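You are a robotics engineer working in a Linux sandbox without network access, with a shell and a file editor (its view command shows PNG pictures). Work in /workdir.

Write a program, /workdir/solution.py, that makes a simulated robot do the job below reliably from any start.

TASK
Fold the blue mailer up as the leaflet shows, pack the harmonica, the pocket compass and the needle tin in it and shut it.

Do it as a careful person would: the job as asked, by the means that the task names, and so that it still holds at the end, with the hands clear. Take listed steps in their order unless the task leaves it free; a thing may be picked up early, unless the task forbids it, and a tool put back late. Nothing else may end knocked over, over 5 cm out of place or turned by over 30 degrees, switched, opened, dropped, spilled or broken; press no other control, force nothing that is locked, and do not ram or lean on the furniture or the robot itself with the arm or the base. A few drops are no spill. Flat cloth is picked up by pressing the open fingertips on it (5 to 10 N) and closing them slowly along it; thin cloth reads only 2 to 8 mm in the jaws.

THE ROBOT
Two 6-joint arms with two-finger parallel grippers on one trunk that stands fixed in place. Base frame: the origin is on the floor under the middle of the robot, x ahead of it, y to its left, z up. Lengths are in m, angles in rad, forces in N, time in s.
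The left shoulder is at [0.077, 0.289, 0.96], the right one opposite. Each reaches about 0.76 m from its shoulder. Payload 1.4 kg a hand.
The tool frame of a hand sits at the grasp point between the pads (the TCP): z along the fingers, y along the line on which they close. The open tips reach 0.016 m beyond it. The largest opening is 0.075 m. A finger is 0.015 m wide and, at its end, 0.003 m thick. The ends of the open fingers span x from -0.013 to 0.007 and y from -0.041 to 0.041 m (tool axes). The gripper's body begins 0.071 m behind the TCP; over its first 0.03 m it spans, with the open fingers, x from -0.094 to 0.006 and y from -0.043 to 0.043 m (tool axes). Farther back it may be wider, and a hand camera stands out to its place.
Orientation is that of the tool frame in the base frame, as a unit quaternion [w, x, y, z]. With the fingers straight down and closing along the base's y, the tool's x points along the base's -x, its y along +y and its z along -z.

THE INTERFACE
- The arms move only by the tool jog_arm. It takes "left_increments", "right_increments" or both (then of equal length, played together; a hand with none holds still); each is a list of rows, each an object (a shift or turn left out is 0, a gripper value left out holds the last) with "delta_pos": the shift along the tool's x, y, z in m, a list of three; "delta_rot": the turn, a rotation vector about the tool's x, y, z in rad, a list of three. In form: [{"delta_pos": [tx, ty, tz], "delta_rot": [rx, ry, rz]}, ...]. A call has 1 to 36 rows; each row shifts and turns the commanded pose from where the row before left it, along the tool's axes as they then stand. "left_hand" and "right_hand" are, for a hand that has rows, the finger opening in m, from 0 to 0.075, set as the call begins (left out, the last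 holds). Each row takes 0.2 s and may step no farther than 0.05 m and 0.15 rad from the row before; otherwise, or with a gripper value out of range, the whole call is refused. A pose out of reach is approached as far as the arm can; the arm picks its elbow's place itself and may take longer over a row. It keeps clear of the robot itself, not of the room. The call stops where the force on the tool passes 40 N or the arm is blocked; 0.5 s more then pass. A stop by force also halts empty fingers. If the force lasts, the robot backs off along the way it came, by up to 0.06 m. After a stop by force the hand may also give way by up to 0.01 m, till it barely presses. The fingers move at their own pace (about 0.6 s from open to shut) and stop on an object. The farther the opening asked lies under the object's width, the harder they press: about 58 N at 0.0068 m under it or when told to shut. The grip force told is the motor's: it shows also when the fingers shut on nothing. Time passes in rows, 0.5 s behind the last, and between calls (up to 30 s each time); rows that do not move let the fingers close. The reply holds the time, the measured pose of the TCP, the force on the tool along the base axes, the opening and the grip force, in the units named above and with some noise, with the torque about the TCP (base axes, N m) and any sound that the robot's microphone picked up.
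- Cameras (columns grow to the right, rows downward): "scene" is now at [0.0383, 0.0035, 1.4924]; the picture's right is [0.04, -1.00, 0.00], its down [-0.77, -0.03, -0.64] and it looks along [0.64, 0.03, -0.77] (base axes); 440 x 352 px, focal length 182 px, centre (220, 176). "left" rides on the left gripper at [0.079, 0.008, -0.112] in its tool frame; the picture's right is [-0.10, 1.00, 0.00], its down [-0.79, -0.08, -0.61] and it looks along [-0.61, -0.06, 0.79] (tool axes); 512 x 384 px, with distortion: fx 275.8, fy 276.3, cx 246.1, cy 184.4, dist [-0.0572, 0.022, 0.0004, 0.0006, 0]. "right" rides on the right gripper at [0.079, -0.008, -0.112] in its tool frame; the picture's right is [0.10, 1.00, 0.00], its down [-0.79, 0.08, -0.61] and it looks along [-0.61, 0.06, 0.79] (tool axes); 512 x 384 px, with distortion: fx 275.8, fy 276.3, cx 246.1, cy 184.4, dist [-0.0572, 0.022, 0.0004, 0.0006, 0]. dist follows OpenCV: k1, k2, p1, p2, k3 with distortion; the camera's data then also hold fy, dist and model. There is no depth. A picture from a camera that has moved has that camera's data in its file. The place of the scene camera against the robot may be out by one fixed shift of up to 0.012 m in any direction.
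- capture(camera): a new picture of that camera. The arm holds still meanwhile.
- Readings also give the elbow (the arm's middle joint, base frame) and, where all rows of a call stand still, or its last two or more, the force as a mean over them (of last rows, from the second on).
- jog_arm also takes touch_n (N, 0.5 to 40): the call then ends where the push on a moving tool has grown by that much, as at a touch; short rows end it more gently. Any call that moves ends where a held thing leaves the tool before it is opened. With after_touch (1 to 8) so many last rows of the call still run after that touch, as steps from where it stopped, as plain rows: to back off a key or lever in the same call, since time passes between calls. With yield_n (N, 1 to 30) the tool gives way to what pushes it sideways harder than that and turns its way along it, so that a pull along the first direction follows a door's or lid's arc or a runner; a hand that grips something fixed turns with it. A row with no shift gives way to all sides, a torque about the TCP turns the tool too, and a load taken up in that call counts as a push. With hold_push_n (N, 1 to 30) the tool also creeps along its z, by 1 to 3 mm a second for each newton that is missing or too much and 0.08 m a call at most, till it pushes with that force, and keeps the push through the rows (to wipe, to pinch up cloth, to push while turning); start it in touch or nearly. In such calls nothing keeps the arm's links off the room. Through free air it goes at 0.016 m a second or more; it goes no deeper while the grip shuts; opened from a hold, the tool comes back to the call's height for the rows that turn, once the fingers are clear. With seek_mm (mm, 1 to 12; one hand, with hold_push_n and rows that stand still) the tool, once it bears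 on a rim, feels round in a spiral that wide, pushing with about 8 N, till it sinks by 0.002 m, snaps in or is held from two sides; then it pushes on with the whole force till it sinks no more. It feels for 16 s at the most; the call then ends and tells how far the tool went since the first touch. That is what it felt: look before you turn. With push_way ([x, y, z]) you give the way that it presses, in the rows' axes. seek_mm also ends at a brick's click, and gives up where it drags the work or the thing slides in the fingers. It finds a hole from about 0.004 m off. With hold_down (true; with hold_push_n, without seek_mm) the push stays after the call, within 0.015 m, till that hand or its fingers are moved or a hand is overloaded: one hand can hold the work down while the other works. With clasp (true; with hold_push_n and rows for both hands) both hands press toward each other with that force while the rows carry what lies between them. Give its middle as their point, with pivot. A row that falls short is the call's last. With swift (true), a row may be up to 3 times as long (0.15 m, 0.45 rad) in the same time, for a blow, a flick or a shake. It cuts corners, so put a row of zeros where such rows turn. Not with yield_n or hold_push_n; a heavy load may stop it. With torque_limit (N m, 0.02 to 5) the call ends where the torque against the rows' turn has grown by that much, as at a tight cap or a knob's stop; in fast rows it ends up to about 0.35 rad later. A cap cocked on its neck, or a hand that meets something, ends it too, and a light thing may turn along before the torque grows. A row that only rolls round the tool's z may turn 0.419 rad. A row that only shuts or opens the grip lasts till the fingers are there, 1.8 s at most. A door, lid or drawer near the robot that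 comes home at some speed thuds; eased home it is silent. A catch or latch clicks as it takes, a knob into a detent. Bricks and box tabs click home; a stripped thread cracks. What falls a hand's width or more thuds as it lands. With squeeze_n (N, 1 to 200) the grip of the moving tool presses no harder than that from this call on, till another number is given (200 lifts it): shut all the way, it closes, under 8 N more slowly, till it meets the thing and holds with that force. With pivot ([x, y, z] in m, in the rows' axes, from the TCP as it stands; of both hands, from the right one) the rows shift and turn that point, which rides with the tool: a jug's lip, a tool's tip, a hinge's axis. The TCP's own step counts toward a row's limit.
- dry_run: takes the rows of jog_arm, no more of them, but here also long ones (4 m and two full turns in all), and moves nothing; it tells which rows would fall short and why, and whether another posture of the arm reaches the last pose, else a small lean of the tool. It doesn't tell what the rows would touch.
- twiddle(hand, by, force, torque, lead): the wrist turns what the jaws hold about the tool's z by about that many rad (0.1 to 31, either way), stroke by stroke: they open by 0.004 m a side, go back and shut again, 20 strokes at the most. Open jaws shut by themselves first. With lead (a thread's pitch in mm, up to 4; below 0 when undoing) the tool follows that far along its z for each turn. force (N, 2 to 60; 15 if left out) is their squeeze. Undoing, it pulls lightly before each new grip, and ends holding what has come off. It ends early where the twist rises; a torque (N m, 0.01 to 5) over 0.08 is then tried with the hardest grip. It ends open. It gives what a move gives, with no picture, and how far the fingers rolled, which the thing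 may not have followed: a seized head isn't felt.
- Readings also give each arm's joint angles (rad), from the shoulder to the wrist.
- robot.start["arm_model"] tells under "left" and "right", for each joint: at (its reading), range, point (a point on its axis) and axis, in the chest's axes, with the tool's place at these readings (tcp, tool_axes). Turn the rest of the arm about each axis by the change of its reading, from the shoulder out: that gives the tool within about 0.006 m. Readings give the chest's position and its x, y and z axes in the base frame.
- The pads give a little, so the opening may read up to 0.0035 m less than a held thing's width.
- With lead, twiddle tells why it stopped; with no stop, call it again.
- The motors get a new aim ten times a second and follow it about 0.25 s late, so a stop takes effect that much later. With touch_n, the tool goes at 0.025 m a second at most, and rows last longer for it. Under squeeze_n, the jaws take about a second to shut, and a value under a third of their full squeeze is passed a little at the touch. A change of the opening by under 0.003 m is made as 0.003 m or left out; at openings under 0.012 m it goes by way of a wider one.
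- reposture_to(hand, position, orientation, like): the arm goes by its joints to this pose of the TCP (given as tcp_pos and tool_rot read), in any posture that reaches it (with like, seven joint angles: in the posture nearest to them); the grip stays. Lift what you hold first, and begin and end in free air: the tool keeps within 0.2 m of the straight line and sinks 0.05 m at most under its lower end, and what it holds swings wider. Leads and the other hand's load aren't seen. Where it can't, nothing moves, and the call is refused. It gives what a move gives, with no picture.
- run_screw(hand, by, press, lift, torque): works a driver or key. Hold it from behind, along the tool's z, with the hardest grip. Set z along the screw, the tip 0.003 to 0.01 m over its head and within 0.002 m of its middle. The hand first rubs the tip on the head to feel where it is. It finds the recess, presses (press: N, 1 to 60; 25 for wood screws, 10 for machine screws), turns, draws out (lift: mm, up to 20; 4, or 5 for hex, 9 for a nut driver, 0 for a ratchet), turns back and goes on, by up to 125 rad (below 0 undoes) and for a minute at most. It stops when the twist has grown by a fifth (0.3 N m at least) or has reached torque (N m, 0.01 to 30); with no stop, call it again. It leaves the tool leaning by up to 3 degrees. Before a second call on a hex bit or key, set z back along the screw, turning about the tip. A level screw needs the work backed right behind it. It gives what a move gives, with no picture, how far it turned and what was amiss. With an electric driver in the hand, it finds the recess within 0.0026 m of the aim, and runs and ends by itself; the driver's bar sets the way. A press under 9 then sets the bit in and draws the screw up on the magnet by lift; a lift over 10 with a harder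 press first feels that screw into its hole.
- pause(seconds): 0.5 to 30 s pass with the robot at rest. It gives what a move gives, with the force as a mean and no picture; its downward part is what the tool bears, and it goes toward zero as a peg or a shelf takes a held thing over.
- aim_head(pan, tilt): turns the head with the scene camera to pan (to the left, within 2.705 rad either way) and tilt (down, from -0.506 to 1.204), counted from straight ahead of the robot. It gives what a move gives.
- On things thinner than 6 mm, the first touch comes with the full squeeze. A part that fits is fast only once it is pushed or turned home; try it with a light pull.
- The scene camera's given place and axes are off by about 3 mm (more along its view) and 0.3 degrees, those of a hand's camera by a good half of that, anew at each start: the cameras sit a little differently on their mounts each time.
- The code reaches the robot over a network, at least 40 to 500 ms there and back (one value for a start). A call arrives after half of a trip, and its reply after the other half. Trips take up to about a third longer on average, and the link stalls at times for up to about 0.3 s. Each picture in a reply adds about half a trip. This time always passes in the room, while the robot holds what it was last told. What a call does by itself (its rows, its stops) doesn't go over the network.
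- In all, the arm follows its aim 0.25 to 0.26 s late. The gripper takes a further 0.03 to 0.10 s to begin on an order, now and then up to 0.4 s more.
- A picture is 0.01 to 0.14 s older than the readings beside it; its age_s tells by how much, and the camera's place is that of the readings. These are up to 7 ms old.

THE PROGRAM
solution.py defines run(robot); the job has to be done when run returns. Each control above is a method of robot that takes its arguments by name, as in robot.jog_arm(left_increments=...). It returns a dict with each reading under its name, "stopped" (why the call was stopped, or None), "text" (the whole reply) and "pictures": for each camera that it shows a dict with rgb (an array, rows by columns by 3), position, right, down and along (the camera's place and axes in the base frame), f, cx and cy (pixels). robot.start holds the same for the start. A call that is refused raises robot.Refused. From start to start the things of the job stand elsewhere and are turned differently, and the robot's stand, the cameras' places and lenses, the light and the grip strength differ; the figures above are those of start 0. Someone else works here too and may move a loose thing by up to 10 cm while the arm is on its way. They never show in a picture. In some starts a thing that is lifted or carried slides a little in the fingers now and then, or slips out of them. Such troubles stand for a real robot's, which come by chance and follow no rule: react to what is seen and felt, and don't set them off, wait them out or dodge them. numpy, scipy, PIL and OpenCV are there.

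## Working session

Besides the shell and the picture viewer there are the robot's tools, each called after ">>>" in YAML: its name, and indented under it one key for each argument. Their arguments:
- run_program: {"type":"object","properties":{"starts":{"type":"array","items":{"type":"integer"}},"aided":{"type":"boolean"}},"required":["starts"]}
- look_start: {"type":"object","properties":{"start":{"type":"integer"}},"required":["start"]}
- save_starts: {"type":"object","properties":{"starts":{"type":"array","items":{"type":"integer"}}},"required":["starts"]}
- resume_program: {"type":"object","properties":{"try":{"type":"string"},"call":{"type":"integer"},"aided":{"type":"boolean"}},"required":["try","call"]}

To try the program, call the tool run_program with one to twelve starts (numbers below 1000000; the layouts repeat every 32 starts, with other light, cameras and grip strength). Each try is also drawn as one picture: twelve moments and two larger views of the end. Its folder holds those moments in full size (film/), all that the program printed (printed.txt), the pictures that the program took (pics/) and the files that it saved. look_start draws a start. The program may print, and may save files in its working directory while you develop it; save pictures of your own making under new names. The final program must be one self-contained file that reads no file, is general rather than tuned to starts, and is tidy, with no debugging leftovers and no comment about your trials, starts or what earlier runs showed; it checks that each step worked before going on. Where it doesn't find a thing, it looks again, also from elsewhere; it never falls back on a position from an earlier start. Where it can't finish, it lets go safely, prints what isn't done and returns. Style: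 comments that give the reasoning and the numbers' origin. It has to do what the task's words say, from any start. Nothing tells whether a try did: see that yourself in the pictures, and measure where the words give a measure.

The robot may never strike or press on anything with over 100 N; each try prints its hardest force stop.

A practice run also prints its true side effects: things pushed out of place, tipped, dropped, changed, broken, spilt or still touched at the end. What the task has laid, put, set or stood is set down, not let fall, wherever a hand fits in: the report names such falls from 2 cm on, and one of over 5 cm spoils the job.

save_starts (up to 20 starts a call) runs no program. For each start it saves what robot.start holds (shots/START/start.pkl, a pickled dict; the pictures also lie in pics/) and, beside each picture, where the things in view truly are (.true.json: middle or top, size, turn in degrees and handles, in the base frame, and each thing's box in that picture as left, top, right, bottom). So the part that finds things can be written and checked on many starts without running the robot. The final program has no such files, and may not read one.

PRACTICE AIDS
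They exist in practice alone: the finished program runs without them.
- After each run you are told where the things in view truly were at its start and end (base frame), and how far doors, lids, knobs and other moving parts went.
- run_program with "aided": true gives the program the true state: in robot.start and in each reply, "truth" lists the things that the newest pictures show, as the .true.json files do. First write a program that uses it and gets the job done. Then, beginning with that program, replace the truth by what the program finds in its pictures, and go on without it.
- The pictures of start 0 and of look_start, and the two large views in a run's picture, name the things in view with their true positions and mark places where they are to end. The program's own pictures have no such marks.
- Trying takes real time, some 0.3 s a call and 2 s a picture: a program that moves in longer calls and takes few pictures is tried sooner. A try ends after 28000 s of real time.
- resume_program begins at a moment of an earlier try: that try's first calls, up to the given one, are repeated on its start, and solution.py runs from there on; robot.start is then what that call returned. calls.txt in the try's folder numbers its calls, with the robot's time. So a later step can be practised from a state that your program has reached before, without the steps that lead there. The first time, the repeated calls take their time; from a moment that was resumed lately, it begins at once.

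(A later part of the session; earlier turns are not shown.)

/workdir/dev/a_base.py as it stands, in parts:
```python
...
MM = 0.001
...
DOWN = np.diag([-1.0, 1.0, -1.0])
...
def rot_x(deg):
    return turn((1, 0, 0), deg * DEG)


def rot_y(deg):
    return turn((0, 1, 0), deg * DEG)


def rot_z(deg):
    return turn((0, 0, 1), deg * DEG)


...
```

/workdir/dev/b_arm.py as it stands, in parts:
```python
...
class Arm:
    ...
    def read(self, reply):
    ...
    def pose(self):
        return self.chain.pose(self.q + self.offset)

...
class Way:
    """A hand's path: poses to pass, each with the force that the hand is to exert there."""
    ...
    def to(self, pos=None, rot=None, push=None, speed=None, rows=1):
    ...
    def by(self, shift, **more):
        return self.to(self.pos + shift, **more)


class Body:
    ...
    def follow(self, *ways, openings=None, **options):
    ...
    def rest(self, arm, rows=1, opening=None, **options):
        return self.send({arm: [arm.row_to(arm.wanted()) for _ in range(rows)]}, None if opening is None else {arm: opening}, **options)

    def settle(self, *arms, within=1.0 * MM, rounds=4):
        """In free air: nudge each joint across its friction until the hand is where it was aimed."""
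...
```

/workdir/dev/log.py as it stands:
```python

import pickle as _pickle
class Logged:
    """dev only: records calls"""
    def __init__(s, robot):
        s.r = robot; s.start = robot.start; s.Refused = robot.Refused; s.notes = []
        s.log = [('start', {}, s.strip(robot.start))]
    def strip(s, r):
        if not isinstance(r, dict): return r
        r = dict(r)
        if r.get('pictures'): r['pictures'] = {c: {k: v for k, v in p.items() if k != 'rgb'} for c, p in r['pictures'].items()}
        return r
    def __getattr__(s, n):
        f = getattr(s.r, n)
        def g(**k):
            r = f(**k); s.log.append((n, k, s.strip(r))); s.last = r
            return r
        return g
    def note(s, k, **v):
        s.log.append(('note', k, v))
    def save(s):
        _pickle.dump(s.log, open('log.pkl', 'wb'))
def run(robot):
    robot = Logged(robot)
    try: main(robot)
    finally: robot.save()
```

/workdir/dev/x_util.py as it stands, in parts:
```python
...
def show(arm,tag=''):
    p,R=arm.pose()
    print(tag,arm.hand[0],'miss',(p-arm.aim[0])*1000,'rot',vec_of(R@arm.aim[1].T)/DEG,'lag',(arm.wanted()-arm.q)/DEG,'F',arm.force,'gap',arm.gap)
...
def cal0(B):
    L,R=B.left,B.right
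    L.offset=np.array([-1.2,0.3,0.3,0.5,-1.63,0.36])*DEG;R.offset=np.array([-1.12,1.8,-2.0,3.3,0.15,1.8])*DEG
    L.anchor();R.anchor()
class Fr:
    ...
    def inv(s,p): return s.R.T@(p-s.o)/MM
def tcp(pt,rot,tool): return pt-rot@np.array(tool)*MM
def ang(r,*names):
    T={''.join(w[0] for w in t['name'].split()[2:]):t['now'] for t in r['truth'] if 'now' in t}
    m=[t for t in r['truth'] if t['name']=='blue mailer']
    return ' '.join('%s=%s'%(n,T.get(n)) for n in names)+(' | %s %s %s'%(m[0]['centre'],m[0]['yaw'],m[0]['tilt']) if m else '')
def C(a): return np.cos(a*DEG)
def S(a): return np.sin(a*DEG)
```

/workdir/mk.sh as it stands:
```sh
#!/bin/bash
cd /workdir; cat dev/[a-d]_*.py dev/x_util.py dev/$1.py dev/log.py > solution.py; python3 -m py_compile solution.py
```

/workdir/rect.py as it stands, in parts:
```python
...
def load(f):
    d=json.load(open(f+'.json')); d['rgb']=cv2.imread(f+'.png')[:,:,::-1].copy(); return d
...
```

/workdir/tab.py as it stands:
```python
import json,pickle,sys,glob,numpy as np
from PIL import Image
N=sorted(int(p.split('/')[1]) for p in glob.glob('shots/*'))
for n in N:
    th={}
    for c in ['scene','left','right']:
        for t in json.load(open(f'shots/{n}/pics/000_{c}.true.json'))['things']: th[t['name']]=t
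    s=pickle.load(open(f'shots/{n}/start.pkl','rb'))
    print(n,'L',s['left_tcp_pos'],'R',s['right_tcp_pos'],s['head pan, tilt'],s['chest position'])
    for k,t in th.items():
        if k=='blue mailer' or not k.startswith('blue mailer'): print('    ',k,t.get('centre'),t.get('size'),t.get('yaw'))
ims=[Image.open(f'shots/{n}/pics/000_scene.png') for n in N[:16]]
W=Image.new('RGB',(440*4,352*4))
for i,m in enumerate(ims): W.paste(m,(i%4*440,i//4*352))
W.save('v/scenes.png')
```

View /workdir/start0/pics/000_scene.png

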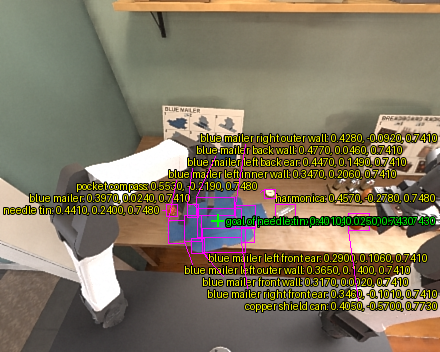

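```bash
cd /workdir && ls v runs shots/0 shots/0/pics && cat shots/0/pics/000_scene.true.json | python3 -c "
import json,sys
d=json.load(sys.stdin)
for t in (d if isinstance(d,list) else d.get('things',d)): print(t)
" | head -50; cat runs/010_start0/printed.txt | tail -50; python3 tab.py
```

```text
runs:
002_start1
004_start0
005_start0
006_start0
007_start0
008_start0
009_start0
010_start0

shots/0:
pics
start.pkl

shots/0/pics:
000_left.json
000_left.png
000_left.true.json
000_right.json
000_right.png
000_right.true.json
000_scene.json
000_scene.png
000_scene.true.json

v:
a.png
b.png
scenes.png
x.pkl
x2.pkl
{'name': 'blue mailer', 'centre': [0.397, 0.024, 0.741], 'size': [0.176, 0.103, 0.003], 'yaw': -75.0, 'tilt': 0, 'foot_top_z': [0.74, 0.743], 'box': [197, 208, 241, 237]}
{'name': 'harmonica', 'centre': [0.457, -0.278, 0.748], 'size': [0.1, 0.027, 0.017], 'yaw': -58.0, 'tilt': 0, 'foot_top_z': [0.74, 0.757], 'box': [275, 204, 295, 219]}
{'name': 'blue mailer inside', 'top': [0.401, 0.025, 0.743], 'size': [0.132, 0.076], 'yaw': -75.0}
{'name': 'pocket compass', 'centre': [0.553, -0.219, 0.748], 'size': [0.048, 0.054, 0.016], 'yaw': 12.0, 'tilt': 0, 'foot_top_z': [0.74, 0.756], 'box': [264, 189, 275, 198]}
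{'name': 'needle tin', 'centre': [0.441, 0.24, 0.748], 'size': [0.048, 0.036, 0.016], 'yaw': -14.0, 'tilt': 0, 'foot_top_z': [0.74, 0.756], 'box': [166, 204, 177, 216]}
{'name': 'blue mailer left front ear', 'centre': [0.29, 0.106, 0.741], 'handles': [[0.289, 0.123, 0.741]], 'moves': 'turns', 'axis': [0.96, 0.26, 0.0], 'pivot': [0.294, 0.084, 0.741], 'now': -0.0, 'shut_open': [90.0, 0.0], 'box': [191, 238, 204, 253]}
{'name': 'blue mailer left outer wall', 'centre': [0.365, 0.14, 0.741], 'moves': 'turns', 'axis': [0.96, 0.26, 0.0], 'pivot': [0.374, 0.109, 0.741], 'now': -0.0, 'shut_open': [90.0, 0.0], 'box': [184, 215, 201, 241]}
{'name': 'blue mailer left wall top', 'centre': [0.356, 0.173, 0.741], 'moves': 'turns', 'axis': [0.96, 0.26, 0.0], 'pivot': [0.357, 0.17, 0.741], 'now': -0.0, 'shut_open': [90.0, 0.0]}
{'name': 'blue mailer front wall', 'centre': [0.317, 0.002, 0.741], 'moves': 'turns', 'axis': [-0.26, 0.96, 0.0], 'pivot': [0.347, 0.01, 0.741], 'now': 0.0, 'shut_open': [90.0, 0.0], 'box': [202, 228, 245, 252]}
{'name': 'blue mailer left inner wall', 'centre': [0.347, 0.206, 0.741], 'handles': [[0.341, 0.229, 0.741]], 'moves': 'turns', 'axis': [0.96, 0.26, 0.0], 'pivot': [0.355, 0.176, 0.741], 'now': -0.0, 'shut_open': [90.0, 0.0], 'box': [168, 220, 184, 243]}
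{'name': 'blue mailer left back ear', 'centre': [0.447, 0.149, 0.741], 'handles': [[0.439, 0.164, 0.741]], 'moves': 'turns', 'axis': [0.96, 0.26, 0.0], 'pivot': [0.455, 0.128, 0.741], 'now': 0.0, 'shut_open': [90.0, 0.0], 'box': [187, 204, 198, 217]}
{'name': 'blue mailer back wall', 'centre': [0.477, 0.046, 0.741], 'moves': 'turns', 'axis': [0.26, -0.96, 0.0], 'pivot': [0.447, 0.037, 0.741], 'now': -0.0, 'shut_open': [90.0, 0.0], 'box': [196, 197, 234, 215]}
{'name': 'blue mailer right front ear', 'centre': [0.346, -0.101, 0.741], 'handles': [[0.355, -0.117, 0.741]], 'moves': 'turns', 'axis': [-0.96, -0.26, 0.0], 'pivot': [0.338, -0.08, 0.741], 'now': -0.0, 'shut_open': [90.0, 0.0], 'box': [241, 227, 254, 242]}
{'name': 'blue mailer right outer wall', 'centre': [0.428, -0.092, 0.741], 'moves': 'turns', 'axis': [-0.96, -0.26, 0.0], 'pivot': [0.42, -0.061, 0.741], 'now': -0.0, 'shut_open': [90.0, 0.0], 'box': [235, 205, 255, 228]}
{'name': 'copper shield can', 'centre': [0.405, -0.57, 0.773], 'size': [0.049, 0.049, 0.066], 'yaw': -90.0, 'tilt': 0, 'foot_top_z': [0.74, 0.806], 'box': [348, 213, 369, 230]}
{'name': 'blue mailer left lid wing', 'centre': [0.529, 0.164, 0.741], 'handles': [[0.532, 0.188, 0.741]], 'moves': 'turns', 'axis': [0.96, 0.26, 0.0], 'pivot': [0.534, 0.141, 0.741], 'now': 0.0, 'shut_open': [90.0, 0.0]}
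hold r miss [-2.56 -3.6  -6.63] rot [-1.52  0.33  0.27] lag [-0.04  5.7   2.65 -2.08  9.85 -2.86] F [ 1.8 -0.1 17.2] gap 0.0
down tip [-115.14   75.62   -7.59] F [-0.2  1.1  0.8] fw=0.0 bw=0.0 | [0.397, 0.024, 0.741] -75.0 0
5 tip [-113.09   75.84   -0.04] F [-1.3 -0.3 -2.2] fw=4.1 bw=0.0 | [0.397, 0.024, 0.741] -75.0 0
10 tip [-113.61   75.92    4.27] F [-0.5 -0.8 -2.7] fw=6.6 bw=0.0 | [0.397, 0.024, 0.741] -75.0 0
20 tip [-114.08   76.59   10.66] F [-1.  -1.4 -3.2] fw=10.0 bw=0.0 | [0.397, 0.024, 0.741] -75.0 0
30 tip [-104.61   70.8    26.59] F [-0.5 -0.1 -0.7] fw=0.0 bw=0.0 | [0.398, 0.024, 0.741] -75.0 0
off tip [-107.8    76.46    5.71] F [-0.3  0.1  3.6] fw=0.0 bw=0.0 | [0.398, 0.024, 0.741] -75.0 0
50 tip [-85.27  75.08  38.63] F [-0.5 -0.9 -1. ] fw=0.0 bw=0.0 | [0.398, 0.024, 0.741] -75.0 0
off tip [-100.11   75.51   11.35] F [ 0.1 -0.4  0.6] fw=0.0 bw=0.0 | [0.398, 0.024, 0.741] -75.0 0
fw=0.0 | [0.398, 0.024, 0.741] -75.0 0
70 tip [-70.9   74.7   45.89] F [-0.9 -0.5 -1.3] fw=0.0 bw=0.0 | [0.398, 0.024, 0.741] -75.0 0
off tip [-100.43   74.68    9.58] F [ 0.7 -0.5  1.1] fw=0.0 bw=0.0 | [0.398, 0.024, 0.741] -75.0 0
fw=0.0 | [0.398, 0.024, 0.741] -75.0 0
90 tip [-54.77  75.85  49.14] F [-1.7  1.   0. ] fw=0.0 bw=0.0 | [0.398, 0.024, 0.741] -75.0 0
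off tip [-97.43  76.    18.97] F [-0.4  0.6  0.5] fw=0.0 bw=0.0 | [0.398, 0.024, 0.741] -75.0 0
fw=0.0 | [0.398, 0.024, 0.741] -75.0 0
110 tip [-37.84  76.3   47.13] F [-1.7  1.1 -0.2] fw=0.0 bw=0.0 | [0.398, 0.024, 0.741] -75.0 0
off tip [-88.17  75.17  34.86] F [-0.4  0.7  1. ] fw=0.0 bw=0.0 | [0.398, 0.024, 0.741] -75.0 0
fw=0.0 | [0.398, 0.024, 0.741] -75.0 0
130 tip [-22.22  75.55  38.1 ] F [-1.7  0.4  0. ] fw=0.0 bw=0.0 | [0.398, 0.024, 0.741] -75.0 0
off tip [-75.62  74.66  43.58] F [ 1.4 -0.4  0.7] fw=0.0 bw=0.0 | [0.398, 0.024, 0.741] -75.0 0
fw=0.0 | [0.398, 0.024, 0.741] -75.0 0
150 tip [-10.4   75.54  24.56] F [-1.2 -0.4  0. ] fw=0.0 bw=0.0 | [0.398, 0.024, 0.741] -75.0 0
off tip [-57.04  71.94  49.79] F [ 0.7 -1.9 -0.6] fw=0.0 bw=0.0 | [0.398, 0.024, 0.741] -75.0 0
fw=0.0 | [0.397, 0.024, 0.741] -75.0 0
fw=0.0 | [0.397, 0.024, 0.741] -75.0 0
fw=0.0 | [0.397, 0.024, 0.741] -75.0 0
0 L [0.3217, 0.0921, 0.95] R [0.2503, -0.4761, 1.0179] [0.042, 0.88] [0.0001, -0.0001, 0.9601]
     blue mailer [0.397, 0.024, 0.741] [0.176, 0.103, 0.003] -75.0
     harmonica [0.457, -0.278, 0.748] [0.1, 0.027, 0.017] -58.0
     pocket compass [0.553, -0.219, 0.748] [0.048, 0.054, 0.016] 12.0
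     needle tin [0.441, 0.24, 0.748] [0.048, 0.036, 0.016] -14.0
     copper shield can [0.405, -0.57, 0.773] [0.049, 0.049, 0.066] -90.0
1 L [0.2879, 0.1691, 1.0206] R [0.319, -0.0922, 0.9512] [0.161, 1.107] [-0.0, 0.0001, 0.9599]
     blue mailer [0.46, 0.112, 0.741] [0.176, 0.103, 0.003] -35.0
     harmonica [0.298, -0.165, 0.748] [0.1, 0.027, 0.017] -158.0
     pocket compass [0.421, -0.272, 0.748] [0.048, 0.054, 0.016] 25.0
     needle tin [0.307, 0.453, 0.748] [0.048, 0.036, 0.016] 146.0
2 L [0.3409, 0.2009, 0.9511] R [0.3672, -0.4579, 0.9519] [0.136, 1.03] [-0.0002, 0.0, 0.9601]
     blue mailer [0.453, 0.195, 0.741] [0.176, 0.103, 0.003] -161.0
     harmonica [0.585, -0.193, 0.748] [0.1, 0.027, 0.017] -74.0
     pocket compass [0.447, -0.135, 0.748] [0.048, 0.054, 0.016] 41.0
     needle tin [0.533, 0.422, 0.748] [0.048, 0.036, 0.016] 115.0
     copper shield can [0.355, -0.61, 0.773] [0.049, 0.049, 0.066] -90.0
     silvered amplifier tube [0.543, -0.499, 0.79] [0.038, 0.038, 0.09] -90.0
     amber detector tube [0.477, -0.598, 0.79] [0.038, 0.038, 0.09] -90.0
3 L [0.3449, 0.1934, 0.9726] R [0.2553, -0.0904, 1.0103] [0.11, 1.068] [0.0001, 0.0001, 0.96]
     blue mailer [0.475, 0.105, 0.741] [0.176, 0.103, 0.003] -94.0
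     harmonica [0.5, -0.221, 0.748] [0.1, 0.027, 0.017] -31.0
     pocket compass [0.356, -0.31, 0.748] [0.048, 0.054, 0.016] 62.0
     needle tin [0.379, 0.451, 0.748] [0.048, 0.036, 0.016] 154.0
4 L [0.3222, 0.0901, 0.9501] R [0.3254, -0.2605, 0.9498] [-0.082, 1.093] [0.0001, 0.0001, 0.96]
     blue mailer [0.323, -0.031, 0.741] [0.176, 0.103, 0.003] -105.0
     harmonica [0.415, -0.311, 0.748] [0.1, 0.027, 0.017] -53.0
     pocket compass [0.562, -0.34, 0.748] [0.048, 0.054, 0.016] -72.0
     needle tin [0.265, 0.284, 0.748] [0.048, 0.036, 0.016] 21.0
5 L [0.3071, 0.1319, 0.952] R [0.2923, -0.1613, 1.0096] [0.126, 1.061] [-0.0001, -0.0001, 0.9602]
     blue mailer [0.454, -0.012, 0.741] [0.176, 0.103, 0.003] -37.0
     harmonica [0.422, -0.254, 0.748] [0.1, 0.027, 0.017] 62.0
     pocket compass [0.555, -0.207, 0.748] [0.048, 0.054, 0.016] -112.0
     needle tin [0.378, 0.35, 0.748] [0.048, 0.036, 0.016] 15.0
6 L [0.3221, 0.0795, 0.9532] R [0.334, -0.2084, 0.9507] [-0.094, 1.047] [-0.0001, 0.0001, 0.9599]
     blue mailer [0.488, -0.032, 0.741] [0.176, 0.103, 0.003] -156.0
     harmonica [0.371, -0.204, 0.748] [0.1, 0.027, 0.017] 18.0
     pocket compass [0.561, -0.352, 0.748] [0.048, 0.054, 0.016] -64.0
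     needle tin [0.396, 0.155, 0.748] [0.048, 0.036, 0.016] -142.0
7 L [0.318, 0.094, 0.9509] R [0.3187, -0.2319, 0.9497] [-0.19, 1.066] [0.0001, 0.0001, 0.9602]
     blue mailer [0.348, -0.014, 0.741] [0.176, 0.103, 0.003] -104.0
     harmonica [0.426, -0.325, 0.748] [0.1, 0.027, 0.017] 121.0
     pocket compass [0.546, -0.238, 0.748] [0.048, 0.054, 0.016] -8.0
     needle tin [0.523, 0.148, 0.748] [0.048, 0.036, 0.016] 46.0
8 L [0.3585, 0.1621, 0.9505] R [0.3115, -0.1123, 0.9507] [0.051, 1.042] [0.0001, -0.0, 0.9599]
     blue mailer [0.359, 0.073, 0.741] [0.176, 0.103, 0.003] -116.0
     harmonica [0.427, -0.227, 0.748] [0.1, 0.027, 0.017] 0.0
     pocket compass [0.369, -0.34, 0.748] [0.048, 0.054, 0.016] 133.0
     needle tin [0.305, 0.317, 0.748] [0.048, 0.036, 0.016] -153.0
9 L [0.2876, 0.1688, 1.0115] R [0.2562, -0.0851, 1.0005] [0.182, 1.114] [-0.0001, -0.0001, 0.96]
     blue mailer [0.376, 0.114, 0.741] [0.176, 0.103, 0.003] -56.0
     harmonica [0.458, -0.251, 0.748] [0.1, 0.027, 0.017] -102.0
     pocket compass [0.449, -0.14, 0.748] [0.048, 0.054, 0.016] -20.0
     needle tin [0.356, 0.363, 0.748] [0.048, 0.036, 0.016] -154.0
10 L [0.3355, 0.2098, 0.9498] R [0.2534, -0.0978, 1.0158] [0.052, 1.122] [-0.0, 0.0, 0.9601]
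     blue mailer [0.415, 0.092, 0.741] [0.176, 0.103, 0.003] -70.0
     harmonica [0.272, -0.144, 0.748] [0.1, 0.027, 0.017] -65.0
     pocket compass [0.431, -0.195, 0.748] [0.048, 0.054, 0.016] -89.0
     needle tin [0.492, 0.34, 0.748] [0.048, 0.036, 0.016] -174.0
11 L [0.3094, 0.1181, 0.9502] R [0.3685, -0.2147, 0.9495] [-0.286, 0.908] [-0.0002, 0.0001, 0.96]
     blue mailer [0.398, 0.012, 0.741] [0.176, 0.103, 0.003] -60.0
     harmonica [0.365, -0.355, 0.748] [0.1, 0.027, 0.017] 167.0
     pocket compass [0.509, -0.278, 0.748] [0.048, 0.054, 0.016] 79.0
     needle tin [0.494, 0.296, 0.748] [0.048, 0.036, 0.016] -158.0
12 L [0.323, 0.0913, 0.9508] R [0.3038, -0.1337, 0.9987] [-0.033, 0.935] [-0.0, 0.0, 0.9602]
     blue mailer [0.476, -0.004, 0.741] [0.176, 0.103, 0.003] -138.0
     harmonica [0.5, -0.299, 0.748] [0.1, 0.027, 0.017] 115.0
     pocket compass [0.403, -0.316, 0.748] [0.048, 0.054, 0.016] -62.0
     needle tin [0.422, 0.386, 0.748] [0.048, 0.036, 0.016] 76.0
13 L [0.2876, 0.1706, 1.013] R [0.3106, -0.1208, 0.9506] [0.045, 1.04] [0.0001, 0.0001, 0.96]
     blue mailer [0.469, 0.072, 0.741] [0.176, 0.103, 0.003] -18.0
     harmonica [0.422, -0.323, 0.748] [0.1, 0.027, 0.017] 170.0
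     pocket compass [0.459, -0.174, 0.748] [0.048, 0.054, 0.016] 68.0
     needle tin [0.533, 0.516, 0.748] [0.048, 0.036, 0.016] 133.0
14 L [0.3638, 0.2342, 0.9507] R [0.314, -0.1059, 0.9518] [0.161, 1.023] [-0.0, 0.0001, 0.9601]
     blue mailer [0.486, 0.125, 0.741] [0.176, 0.103, 0.003] -118.0
     harmonica [0.476, -0.245, 0.748] [0.1, 0.027, 0.017] -156.0
     pocket compass [0.612, -0.134, 0.748] [0.048, 0.054, 0.016] 122.0
     needle tin [0.476, 0.37, 0.748] [0.048, 0.036, 0.016] -9.0
15 L [0.3213, 0.0807, 0.9522] R [0.2958, -0.2624, 1.025] [-0.332, 1.098] [-0.0001, 0.0002, 0.9598]
     blue mailer [0.447, -0.031, 0.741] [0.176, 0.103, 0.003] 114.0
     harmonica [0.502, -0.357, 0.748] [0.1, 0.027, 0.017] 116.0
     pocket compass [0.395, -0.366, 0.748] [0.048, 0.054, 0.016] -18.0
     needle tin [0.592, 0.126, 0.748] [0.048, 0.036, 0.016] 149.0
16 L [0.3094, 0.2453, 1.008] R [0.2688, -0.0204, 0.9516] [0.182, 1.08] [-0.0002, -0.0002, 0.9602]
     blue mailer [0.473, 0.192, 0.741] [0.176, 0.103, 0.003] 62.0
     harmonica [0.329, -0.192, 0.748] [0.1, 0.027, 0.017] -104.0
     pocket compass [0.464, -0.249, 0.748] [0.048, 0.054, 0.016] 54.0
     needle tin [0.355, 0.456, 0.748] [0.048, 0.036, 0.016] 107.0
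17 L [0.313, 0.1105, 0.9782] R [0.2985, -0.1473, 1.0205] [-0.222, 1.059] [0.0001, -0.0001, 0.96]
     blue mailer [0.385, 0.02, 0.741] [0.176, 0.103, 0.003] -74.0
     harmonica [0.52, -0.406, 0.748] [0.1, 0.027, 0.017] -142.0
     pocket compass [0.562, -0.167, 0.748] [0.048, 0.054, 0.016] 180.0
     needle tin [0.43, 0.261, 0.748] [0.048, 0.036, 0.016] -25.0
18 L [0.2642, 0.0686, 0.9789] R [0.3358, -0.2041, 0.9498] [0.035, 0.986] [0.0002, 0.0001, 0.9599]
     blue mailer [0.459, 0.013, 0.741] [0.176, 0.103, 0.003] -111.0
     harmonica [0.429, -0.288, 0.748] [0.1, 0.027, 0.017] 62.0
     pocket compass [0.643, -0.358, 0.748] [0.048, 0.054, 0.016] -127.0
     needle tin [0.447, 0.347, 0.748] [0.048, 0.036, 0.016] -131.0
19 L [0.346, 0.1904, 0.9511] R [0.319, -0.0934, 0.9517] [-0.007, 1.108] [0.0, -0.0, 0.9599]
     blue mailer [0.413, 0.085, 0.741] [0.176, 0.103, 0.003] -124.0
     harmonica [0.311, -0.19, 0.748] [0.1, 0.027, 0.017] 82.0
     pocket compass [0.374, -0.354, 0.748] [0.048, 0.054, 0.016] 139.0
     needle tin [0.313, 0.383, 0.748] [0.048, 0.036, 0.016] 140.0
20 L [0.3572, 0.1655, 0.9511] R [0.3127, -0.1095, 0.951] [0.14, 1.08] [0.0002, -0.0001, 0.9602]
     blue mailer [0.447, 0.061, 0.741] [0.176, 0.103, 0.003] -82.0
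     harmonica [0.338, -0.141, 0.748] [0.1, 0.027, 0.017] -89.0
     pocket compass [0.554, -0.285, 0.748] [0.048, 0.054, 0.016] -116.0
     needle tin [0.442, 0.428, 0.748] [0.048, 0.036, 0.016] 111.0
21 L [0.2679, 0.058, 0.9742] R [0.3384, -0.2001, 0.9716] [-0.241, 1.11] [-0.0001, -0.0002, 0.96]
     blue mailer [0.371, -0.004, 0.741] [0.176, 0.103, 0.003] -118.0
     harmonica [0.414, -0.341, 0.748] [0.1, 0.027, 0.017] 87.0
     pocket compass [0.494, -0.255, 0.748] [0.048, 0.054, 0.016] 155.0
     needle tin [0.316, 0.22, 0.748] [0.048, 0.036, 0.016] -66.0
22 L [0.2927, 0.158, 0.9985] R [0.3281, -0.5197, 0.9539] [0.003, 0.955] [0.0, -0.0001, 0.9601]
     blue mailer [0.545, 0.051, 0.741] [0.176, 0.103, 0.003] 40.0
     harmonica [0.507, -0.228, 0.748] [0.1, 0.027, 0.017] 153.0
     pocket compass [0.629, -0.239, 0.748] [0.048, 0.054, 0.016] 42.0
     needle tin [0.386, 0.346, 0.748] [0.048, 0.036, 0.016] 67.0
     copper shield can [0.455, -0.66, 0.773] [0.049, 0.049, 0.066] -90.0
     silvered amplifier tube [0.643, -0.549, 0.79] [0.038, 0.038, 0.09] -90.0
     amber detector tube [0.577, -0.648, 0.79] [0.038, 0.038, 0.09] -90.0
23 L [0.2725, -0.0022, 0.952] R [0.2897, -0.2673, 0.9856] [-0.19, 1.0] [-0.0, -0.0, 0.9601]
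     blue mailer [0.472, -0.164, 0.741] [0.176, 0.103, 0.003] -62.0
     harmonica [0.391, -0.386, 0.748] [0.1, 0.027, 0.017] -86.0
     pocket compass [0.485, -0.433, 0.748] [0.048, 0.054, 0.016] -15.0
     needle tin [0.584, 0.294, 0.748] [0.048, 0.036, 0.016] 96.0
24 L [0.2489, 0.1064, 1.0142] R [0.3099, -0.1169, 0.9513] [0.033, 1.004] [-0.0, 0.0, 0.9601]
     blue mailer [0.516, 0.025, 0.741] [0.176, 0.103, 0.003] 5.0
     harmonica [0.409, -0.269, 0.748] [0.1, 0.027, 0.017] -166.0
     pocket compass [0.431, -0.373, 0.748] [0.048, 0.054, 0.016] -74.0
     needle tin [0.592, 0.411, 0.748] [0.048, 0.036, 0.016] -175.0
25 L [0.267, 0.0591, 1.0042] R [0.2931, -0.2639, 1.0079] [-0.103, 0.951] [-0.0, 0.0, 0.96]
     blue mailer [0.454, -0.143, 0.741] [0.176, 0.103, 0.003] -103.0
     harmonica [0.742, -0.288, 0.748] [0.1, 0.027, 0.017] -75.0
     pocket compass [0.579, -0.334, 0.748] [0.048, 0.054, 0.016] -155.0
     needle tin [0.483, 0.146, 0.748] [0.048, 0.036, 0.016] 78.0
26 L [0.3252, 0.0808, 0.9501] R [0.2341, -0.4919, 0.9989] [-0.162, 1.131] [0.0001, -0.0001, 0.9602]
     blue mailer [0.319, -0.001, 0.741] [0.176, 0.103, 0.003] -107.0
     harmonica [0.417, -0.311, 0.748] [0.1, 0.027, 0.017] -56.0
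     pocket compass [0.513, -0.225, 0.748] [0.048, 0.054, 0.016] 54.0
     needle tin [0.251, 0.203, 0.748] [0.048, 0.036, 0.016] -41.0
     copper shield can [0.305, -0.62, 0.773] [0.049, 0.049, 0.066] -90.0
27 L [0.2661, 0.0501, 0.9528] R [0.3522, -0.2451, 0.9794] [-0.028, 1.047] [-0.0001, -0.0001, 0.9602]
     blue mailer [0.366, -0.03, 0.741] [0.176, 0.103, 0.003] -98.0
     harmonica [0.444, -0.217, 0.748] [0.1, 0.027, 0.017] 4.0
     pocket compass [0.555, -0.28, 0.748] [0.048, 0.054, 0.016] -152.0
     needle tin [0.38, 0.274, 0.748] [0.048, 0.036, 0.016] 84.0
28 L [0.268, 0.0546, 0.9512] R [0.3764, -0.2085, 0.9512] [-0.216, 1.068] [0.0001, -0.0, 0.96]
     blue mailer [0.519, 0.011, 0.741] [0.176, 0.103, 0.003] 83.0
     harmonica [0.355, -0.327, 0.748] [0.1, 0.027, 0.017] -129.0
     pocket compass [0.52, -0.293, 0.748] [0.048, 0.054, 0.016] -138.0
     needle tin [0.358, 0.244, 0.748] [0.048, 0.036, 0.016] 135.0
29 L [0.2487, 0.1095, 1.0183] R [0.307, -0.124, 0.9721] [0.03, 1.049] [0.0, -0.0001, 0.9598]
     blue mailer [0.443, 0.099, 0.741] [0.176, 0.103, 0.003] -130.0
     harmonica [0.403, -0.124, 0.748] [0.1, 0.027, 0.017] -30.0
     pocket compass [0.377, -0.277, 0.748] [0.048, 0.054, 0.016] 119.0
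     needle tin [0.457, 0.321, 0.748] [0.048, 0.036, 0.016] -63.0
30 L [0.3211, 0.0891, 0.9509] R [0.3435, -0.2758, 0.9496] [-0.154, 1.018] [0.0001, -0.0, 0.9599]
     blue mailer [0.475, -0.051, 0.741] [0.176, 0.103, 0.003] -101.0
     harmonica [0.522, -0.274, 0.748] [0.1, 0.027, 0.017] 100.0
     pocket compass [0.364, -0.402, 0.748] [0.048, 0.054, 0.016] -140.0
     needle tin [0.598, 0.272, 0.748] [0.048, 0.036, 0.016] 118.0
31 L [0.2837, 0.1756, 1.0125] R [0.3178, -0.0925, 0.9516] [0.134, 1.157] [0.0, -0.0, 0.9602]
     blue mailer [0.4, 0.094, 0.741] [0.176, 0.103, 0.003] -42.0
     harmonica [0.25, -0.186, 0.748] [0.1, 0.027, 0.017] 60.0
     pocket compass [0.405, -0.268, 0.748] [0.048, 0.054, 0.016] 145.0
     needle tin [0.352, 0.325, 0.748] [0.048, 0.036, 0.016] 23.0
```

View /workdir/shots/0/pics/000_left.png

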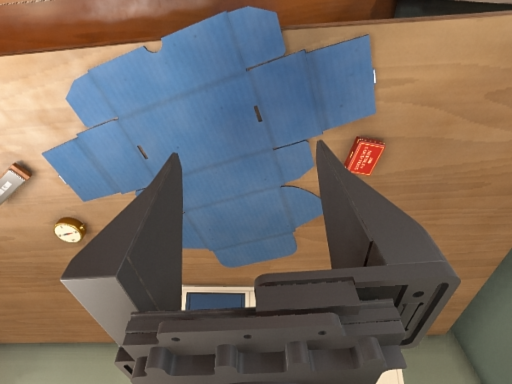

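```bash
cd /workdir && cat >> dev/x_util.py <<'EOF'
def truthF(r,near=0):
    m=[t for t in r['truth'] if t['name']=='blue mailer'][0]
    y=m['yaw']+90
    y=(y-near+90)%180-90+near
    return Fr(m['centre'][0],m['centre'][1],y)
EOF
cat > dev/e5.py <<'EOF'
def main(robot):
    B=Body(robot);L,R=B.left,B.right;cal0(B)
    F=Fr(0.397,0.024,15)
    B.follow(Way(L).by([0,0.15,0]))
    rr=F.R@DOWN
    B.follow(Way(R).to(tcp(F.p(35,0,100),rr,[0,0,14]),rr).to(tcp(F.p(35,0,15),rr,[0,0,14])))
    B.settle(R)
    B.follow(Way(R).to(tcp(F.p(35,0,3),rr,[0,0,14]),speed=.005).to(push=[0,0,-4],rows=3));show(R,'hold')
    G=Fr(0.345,0.024,0);rr=G.R@DOWN
    B.follow(Way(R).to(tcp(G.p(35,0,3),rr,[0,0,14]),rr,speed=.008));show(R,'dragged');print(ang(B.reply))
    B.follow(Way(R).to(push=[0,0,0],rows=2).by([0,0,.04]));print(ang(B.reply))
    F=truthF(B.reply)
    rr=F.R@rot_x(35)@DOWN
    B.follow(Way(R).to(tcp(F.p(35,-60,50),rr,[0,0,14]),rr).to(tcp(F.p(35,-60,15),rr,[0,0,14])),openings={R:0.0})
    B.settle(R)
    B.follow(Way(R).to(tcp(F.p(35,-60,3),rr,[0,0,14]),speed=.005).to(push=[0,0,-18],rows=3));show(R,'hold')
    rl=F.R@rot_z(-30)@rot_y(-50)@DOWN;tip=[5,0,14]
    V=50
    B.follow(Way(L).to(tcp(F.p(-130,V,100),rl,tip),rl).to(tcp(F.p(-130,V,10),rl,tip)),openings={L:0.0})
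    B.settle(L);robot.capture(camera='left')
    def st(tag):
        p,r=L.pose();print(tag,'tip',F.inv(p+r@np.array(tip)*MM),'F',L.force,ang(B.reply,'fw','bw'))
    B.follow(Way(L).to(tcp(F.p(-125,V,-20),rl,tip),speed=.008).to(tcp(F.p(-95,V,-20),rl,tip),speed=.008));st('down')
    def arc(a,r,f=0,rot=rl): return dict(pos=tcp(F.p(-51.5-r*C(a),V,1+r*S(a)),rot,tip),rot=rot,speed=0.006,push=F.R@[f*S(a),0,f*C(a)])
    for a in[0,5,10,20,30]:
        B.follow(Way(L).to(**arc(a,42)));st(a)
    robot.capture(camera='left')
    B.follow(Way(L).to(**arc(-20,45)));st('off')
    for top in[50,70,90,110,130,150]:
        w=Way(L)
        for a in range(10,top+1,10): w.to(**arc(a,42))
        B.follow(w);B.rest(L,3)
        st(top)
        w=Way(L)
        for a in range(top-10,max(-21,top-90),-10): w.to(**arc(a,45))
        B.follow(w);st('off')
        print(ang(robot.pause(seconds=10),'fw'))
    robot.capture(camera='left')
    print(ang(robot.pause(seconds=30),'fw'))
    print(ang(robot.pause(seconds=30),'fw'))
EOF
./mk.sh e5
```

```text
(no output)
```

>>> run_program:
  starts: [0]
  aided: true

```text
start 0: the program crashed; ended at 2 s after 1 calls; force stops 0; side effects: none; picture: runs/011_start0/film.png
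truly, at the start (base frame, m): blue mailer middle [0.397, 0.024, 0.741], turned -75.0 degrees; harmonica middle [0.457, -0.278, 0.748], turned -58.0 degrees; blue mailer inside top [0.401, 0.025, 0.743], turned -75.0 degrees; pocket compass middle [0.553, -0.219, 0.748], turned 12.0 degrees; needle tin middle [0.441, 0.24, 0.748], turned -14.0 degrees; blue mailer left front ear middle [0.29, 0.106, 0.741], turned to -0.0 degrees (shut 90.0, open 0.0); blue mailer left outer wall middle [0.365, 0.14, 0.741], turned to -0.0 degrees (shut 90.0, open 0.0); blue mailer left wall top middle [0.356, 0.173, 0.741], turned to -0.0 degrees (shut 90.0, open 0.0); blue mailer front wall middle [0.317, 0.002, 0.741], turned to 0.0 degrees (shut 90.0, open 0.0); blue mailer left inner wall middle [0.347, 0.206, 0.741], turned to -0.0 degrees (shut 90.0, open 0.0); blue mailer left back ear middle [0.447, 0.149, 0.741], turned to 0.0 degrees (shut 90.0, open 0.0); blue mailer back wall middle [0.477, 0.046, 0.741], turned to -0.0 degrees (shut 90.0, open 0.0); blue mailer right front ear middle [0.346, -0.101, 0.741], turned to -0.0 degrees (shut 90.0, open 0.0); blue mailer right outer wall middle [0.428, -0.092, 0.741], turned to -0.0 degrees (shut 90.0, open 0.0); copper shield can middle [0.405, -0.57, 0.773], turned -90.0 degrees; blue mailer left lid wing middle [0.529, 0.164, 0.741], turned to 0.0 degrees (shut 90.0, open 0.0)
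truly, at the end (base frame, m): blue mailer middle [0.397, 0.024, 0.741], turned -75.0 degrees; harmonica middle [0.457, -0.278, 0.748], turned -58.0 degrees; blue mailer inside top [0.401, 0.025, 0.743], turned -75.0 degrees; pocket compass middle [0.553, -0.219, 0.748], turned 12.0 degrees; needle tin middle [0.441, 0.24, 0.748], turned -14.0 degrees; blue mailer left inner wall middle [0.347, 0.206, 0.741], turned to -0.0 degrees (shut 90.0, open 0.0); blue mailer left wall top middle [0.356, 0.173, 0.741], turned to -0.0 degrees (shut 90.0, open 0.0); blue mailer left outer wall middle [0.365, 0.14, 0.741], turned to -0.0 degrees (shut 90.0, open 0.0); blue mailer left front ear middle [0.29, 0.106, 0.741], turned to -0.0 degrees (shut 90.0, open 0.0); blue mailer left back ear middle [0.447, 0.149, 0.741], turned to 0.0 degrees (shut 90.0, open 0.0); copper shield can middle [0.405, -0.57, 0.773], turned -90.0 degrees; blue mailer left lid wing middle [0.529, 0.164, 0.741], turned to 0.0 degrees (shut 90.0, open 0.0); blue mailer front wall middle [0.317, 0.002, 0.741], turned to 0.0 degrees (shut 90.0, open 0.0); blue mailer back wall middle [0.477, 0.046, 0.741], turned to -0.0 degrees (shut 90.0, open 0.0); copper shield can middle [0.405, -0.66, 0.773], turned -90.0 degrees; blue mailer lid middle [0.556, 0.067, 0.741], turned to -0.0 degrees (shut 90.0, open 0.0)
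truly, parts that move: blue mailer left front ear turns from 90 (shut) to 0 (open) degrees: -0 at the start, -0 to -0 on the way, -0 at the end; blue mailer left outer wall turns from 90 (shut) to 0 (open) degrees: -0 at the start, -0 to -0 on the way, -0 at the end; blue mailer left wall top turns from 90 (shut) to 0 (open) degrees: -0 at the start, -0 to -0 on the way, -0 at the end; blue mailer front wall turns from 90 (shut) to 0 (open) degrees: 0 at the start, 0 to 0 on the way, 0 at the end; blue mailer left inner wall turns from 90 (shut) to 0 (open) degrees: -0 at the start, -0 to -0 on the way, -0 at the end; blue mailer left back ear turns from 90 (shut) to 0 (open) degrees: 0 at the start, 0 to 0 on the way, 0 at the end; blue mailer back wall turns from 90 (shut) to 0 (open) degrees: -0 at the start, -0 to -0 on the way, -0 at the end; blue mailer right front ear turns from 90 (shut) to 0 (open) degrees: -0 at the start, -0 to -0 on the way, -0 at the end
Traceback (most recent call last):
  File "solution.py", line 386, in run
    try: main(robot)
         ~~~~^^^^^^^
  File "solution.py", line 327, in main
    B.follow(Way(R).to(tcp(F.p(35,0,100),rr,[0,0,14]),rr).to(tcp(F.p(35,0,15),rr,[0,0,14])))
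    ~~~~~~~~^^^^^^^^^^^^^^^^^^^^^^^^^^^^^^^^^^^^^^^^^^^^^^^^^^^^^^^^^^^^^^^^^^^^^^^^^^^^^^^^
  File "solution.py", line 255, in follow
    rows[way.arm].append(way.arm.step(*way.steps[min(i, len(way.steps) - 1)]))
                         ~~~~~~~~~~~~^^^^^^^^^^^^^^^^^^^^^^^^^^^^^^^^^^^^^^^^
  File "solution.py", line 191, in step
    raise Trouble('the %s hand cannot reach %s (%.0f mm)' % (self.hand, np.round(pos, 3), miss / MM))
<run_path>.Trouble: the right hand cannot reach [0.43 0.03 0.85] (36 mm)
```

```bash
cd /workdir && python3 - <<'EOF'
s=open('dev/e5.py').read()
s=s.replace("rr=F.R@DOWN\n","rr=rot_z(50)@rot_y(-25)@DOWN\n").replace("G=Fr(0.345,0.024,0);rr=G.R@DOWN","G=Fr(0.345,0.024,0);rr=rot_z(-15)@rr")
s=s.replace("F.p(35,0,100),rr,[0,0,14]","F.p(35,0,100),rr,[-5,0,14]").replace("F.p(35,0,15),rr,[0,0,14]","F.p(35,0,15),rr,[-5,0,14]").replace("p(35,0,3),rr,[0,0,14]","p(35,0,3),rr,[-5,0,14]")
open('dev/e5.py','w').write(s)
EOF
./mk.sh e5
```

```text
(no output)
```

>>> run_program:
  starts: [0]
  aided: true

```text
start 0: the program ran to its end; ended at 223 s after 59 calls; force stops 0; side effects: order box is still touched; picture: runs/012_start0/film.png
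truly, at the start (base frame, m): blue mailer middle [0.397, 0.024, 0.741], turned -75.0 degrees; harmonica middle [0.457, -0.278, 0.748], turned -58.0 degrees; blue mailer inside top [0.401, 0.025, 0.743], turned -75.0 degrees; pocket compass middle [0.553, -0.219, 0.748], turned 12.0 degrees; needle tin middle [0.441, 0.24, 0.748], turned -14.0 degrees; blue mailer left front ear middle [0.29, 0.106, 0.741], turned to -0.0 degrees (shut 90.0, open 0.0); blue mailer left outer wall middle [0.365, 0.14, 0.741], turned to -0.0 degrees (shut 90.0, open 0.0); blue mailer left wall top middle [0.356, 0.173, 0.741], turned to -0.0 degrees (shut 90.0, open 0.0); blue mailer front wall middle [0.317, 0.002, 0.741], turned to 0.0 degrees (shut 90.0, open 0.0); blue mailer left inner wall middle [0.347, 0.206, 0.741], turned to -0.0 degrees (shut 90.0, open 0.0); blue mailer left back ear middle [0.447, 0.149, 0.741], turned to 0.0 degrees (shut 90.0, open 0.0); blue mailer back wall middle [0.477, 0.046, 0.741], turned to -0.0 degrees (shut 90.0, open 0.0); blue mailer right front ear middle [0.346, -0.101, 0.741], turned to -0.0 degrees (shut 90.0, open 0.0); blue mailer right outer wall middle [0.428, -0.092, 0.741], turned to -0.0 degrees (shut 90.0, open 0.0); copper shield can middle [0.405, -0.57, 0.773], turned -90.0 degrees; blue mailer left lid wing middle [0.529, 0.164, 0.741], turned to 0.0 degrees (shut 90.0, open 0.0)
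truly, at the end (base frame, m): blue mailer middle [0.379, 0.026, 0.741], turned -75.0 degrees; harmonica middle [0.457, -0.278, 0.748], turned -58.0 degrees; blue mailer inside top [0.383, 0.027, 0.743], turned -75.0 degrees; pocket compass middle [0.553, -0.219, 0.748], turned 12.0 degrees; needle tin middle [0.441, 0.24, 0.748], turned -14.0 degrees; blue mailer right back ear middle [0.486, -0.057, 0.742], turned to 0.1 degrees (shut 90.0, open 0.0); blue mailer right outer wall middle [0.41, -0.09, 0.742], turned to 0.1 degrees (shut 90.0, open 0.0); blue mailer back wall middle [0.46, 0.047, 0.741], turned to 0.0 degrees (shut 90.0, open 0.0); blue mailer right wall top middle [0.419, -0.124, 0.742], turned to -0.0 degrees (shut 90.0, open 0.0); blue mailer right front ear middle [0.328, -0.099, 0.742], turned to 0.0 degrees (shut 90.0, open 0.0); blue mailer right inner wall middle [0.427, -0.157, 0.742], turned to -0.0 degrees (shut 90.0, open 0.0); blue mailer right lid wing middle [0.564, -0.029, 0.742], turned to 0.0 degrees (shut 90.0, open 0.0); blue mailer front wall middle [0.299, 0.005, 0.742], turned to 0.0 degrees (shut 90.0, open 0.0); blue mailer lid middle [0.538, 0.068, 0.742], turned to -0.0 degrees (shut 90.0, open 0.0); blue mailer left front ear middle [0.273, 0.109, 0.742], turned to -0.0 degrees (shut 90.0, open 0.0); blue mailer left inner wall middle [0.331, 0.208, 0.742], turned to -0.0 degrees (shut 90.0, open 0.0)
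truly, parts that move: blue mailer left front ear turns from 90 (shut) to 0 (open) degrees: -0 at the start, -0 to -0 on the way, -0 at the end; blue mailer left outer wall turns from 90 (shut) to 0 (open) degrees: -0 at the start, -0 to -0 on the way, 0 at the end; blue mailer left wall top turns from 90 (shut) to 0 (open) degrees: -0 at the start, -0 to -0 on the way, -0 at the end; blue mailer front wall turns from 90 (shut) to 0 (open) degrees: 0 at the start, 0 to 0.1 on the way, 0 at the end; blue mailer left inner wall turns from 90 (shut) to 0 (open) degrees: -0 at the start, -0 to -0 on the way, -0 at the end; blue mailer left back ear turns from 90 (shut) to 0 (open) degrees: 0 at the start, 0 to 0 on the way, 0 at the end; blue mailer back wall turns from 90 (shut) to 0 (open) degrees: -0 at the start, -0 to -0 on the way, 0 at the end; blue mailer right front ear turns from 90 (shut) to 0 (open) degrees: -0 at the start, -0 to -0 on the way, 0 at the end
m would meet the robot's body; short by 0.023 m and 0.087 rad)
down tip [-113.41  151.91   99.27] F [-0.6 -1.1  0.4] fw=0.1 bw=0.0 | [0.38, 0.026, 0.741] -75.0 0
0 tip [-112.71  176.74  108.4 ] F [ 1.6 -0.5 -0.8] fw=0.1 bw=0.0 | [0.38, 0.026, 0.741] -75.0 0
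5 tip [-112.81  178.23  109.21] F [ 1.1 -1.2 -0.7] fw=0.1 bw=0.0 | [0.38, 0.026, 0.741] -75.0 0
10 tip [-112.93  178.57  109.21] F [-0.1 -1.3 -1.1] fw=0.0 bw=0.0 | [0.38, 0.026, 0.741] -75.0 0
20 tip [-113.19  178.22  109.31] F [1.3 1.  0.4] fw=0.0 bw=0.0 | [0.38, 0.026, 0.741] -75.0 0
30 tip [-114.51  179.37  105.46] F [2.1 0.7 4.5] fw=0.0 bw=0.0 | [0.38, 0.026, 0.741] -75.0 0
off tip [-105.61  163.63  109.61] F [0.2 0.7 1.1] fw=0.0 bw=0.0 | [0.38, 0.026, 0.741] -75.0 0
   >> 43.9 left hand out of reach, approached as far as the arm can: row 9 (row 9: the arm would meet the robot's body; short by 0.005 m and 0.017 rad)
50 tip [-109.96  177.2   108.51] F [3.9 1.2 3.5] fw=0.0 bw=0.0 | [0.38, 0.026, 0.741] -75.0 0
   >> 46.0 left hand out of reach, approached as far as the arm can: row 1 (row 1: the arm would meet the robot's body; short by 0.014 m and 0.052 rad)
off tip [-110.09  177.14  108.41] F [2.8 2.1 4.2] fw=0.0 bw=0.0 | [0.38, 0.026, 0.741] -75.0 0
fw=0.0 | [0.38, 0.026, 0.741] -75.0 0
70 tip [-130.88  184.13   90.46] F [0.9 1.3 0. ] fw=0.0 bw=0.0 | [0.38, 0.026, 0.741] -75.0 0
off tip [-109.4   181.14  117.51] F [0.2 0.4 0.7] fw=0.0 bw=0.0 | [0.38, 0.026, 0.741] -75.0 0
fw=0.0 | [0.38, 0.026, 0.741] -75.0 0
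90 tip [-139.95  186.31   83.99] F [ 0.1  0.9 -0.1] fw=0.0 bw=0.0 | [0.38, 0.026, 0.741] -75.0 0
off tip [-107.8   183.25  120.62] F [ 0.5 -1.4  0.3] fw=0.0 bw=0.0 | [0.38, 0.026, 0.741] -75.0 0
fw=0.0 | [0.38, 0.026, 0.741] -75.0 0
110 tip [-144.76  186.25   81.53] F [0.1 0.7 0.2] fw=0.0 bw=0.0 | [0.38, 0.026, 0.741] -75.0 0
off tip [-107.55  186.38  122.15] F [ 1.  -0.9 -0.9] fw=0.0 bw=0.0 | [0.38, 0.026, 0.741] -75.0 0
fw=0.0 | [0.38, 0.026, 0.741] -75.0 0
130 tip [-143.91  186.95   81.55] F [0.5 1.4 0.1] fw=0.0 bw=0.0 | [0.38, 0.026, 0.741] -75.0 0
off tip [-108.52  190.46  124.15] F [-0.6 -1.7 -0.1] fw=0.0 bw=0.0 | [0.38, 0.026, 0.741] -75.0 0
fw=0.0 | [0.38, 0.026, 0.741] -75.0 0
150 tip [-143.94  188.02   80.97] F [-0.3  1.7  0.5] fw=0.0 bw=0.0 | [0.38, 0.026, 0.741] -75.0 0
off tip [-112.78  194.94  121.84] F [-0.2 -0.9 -0.4] fw=0.0 bw=0.0 | [0.38, 0.026, 0.741] -75.0 0
fw=0.0 | [0.379, 0.026, 0.741] -75.0 0
fw=0.0 | [0.379, 0.026, 0.741] -75.0 0
fw=0.0 | [0.379, 0.026, 0.741] -75.0 0
```

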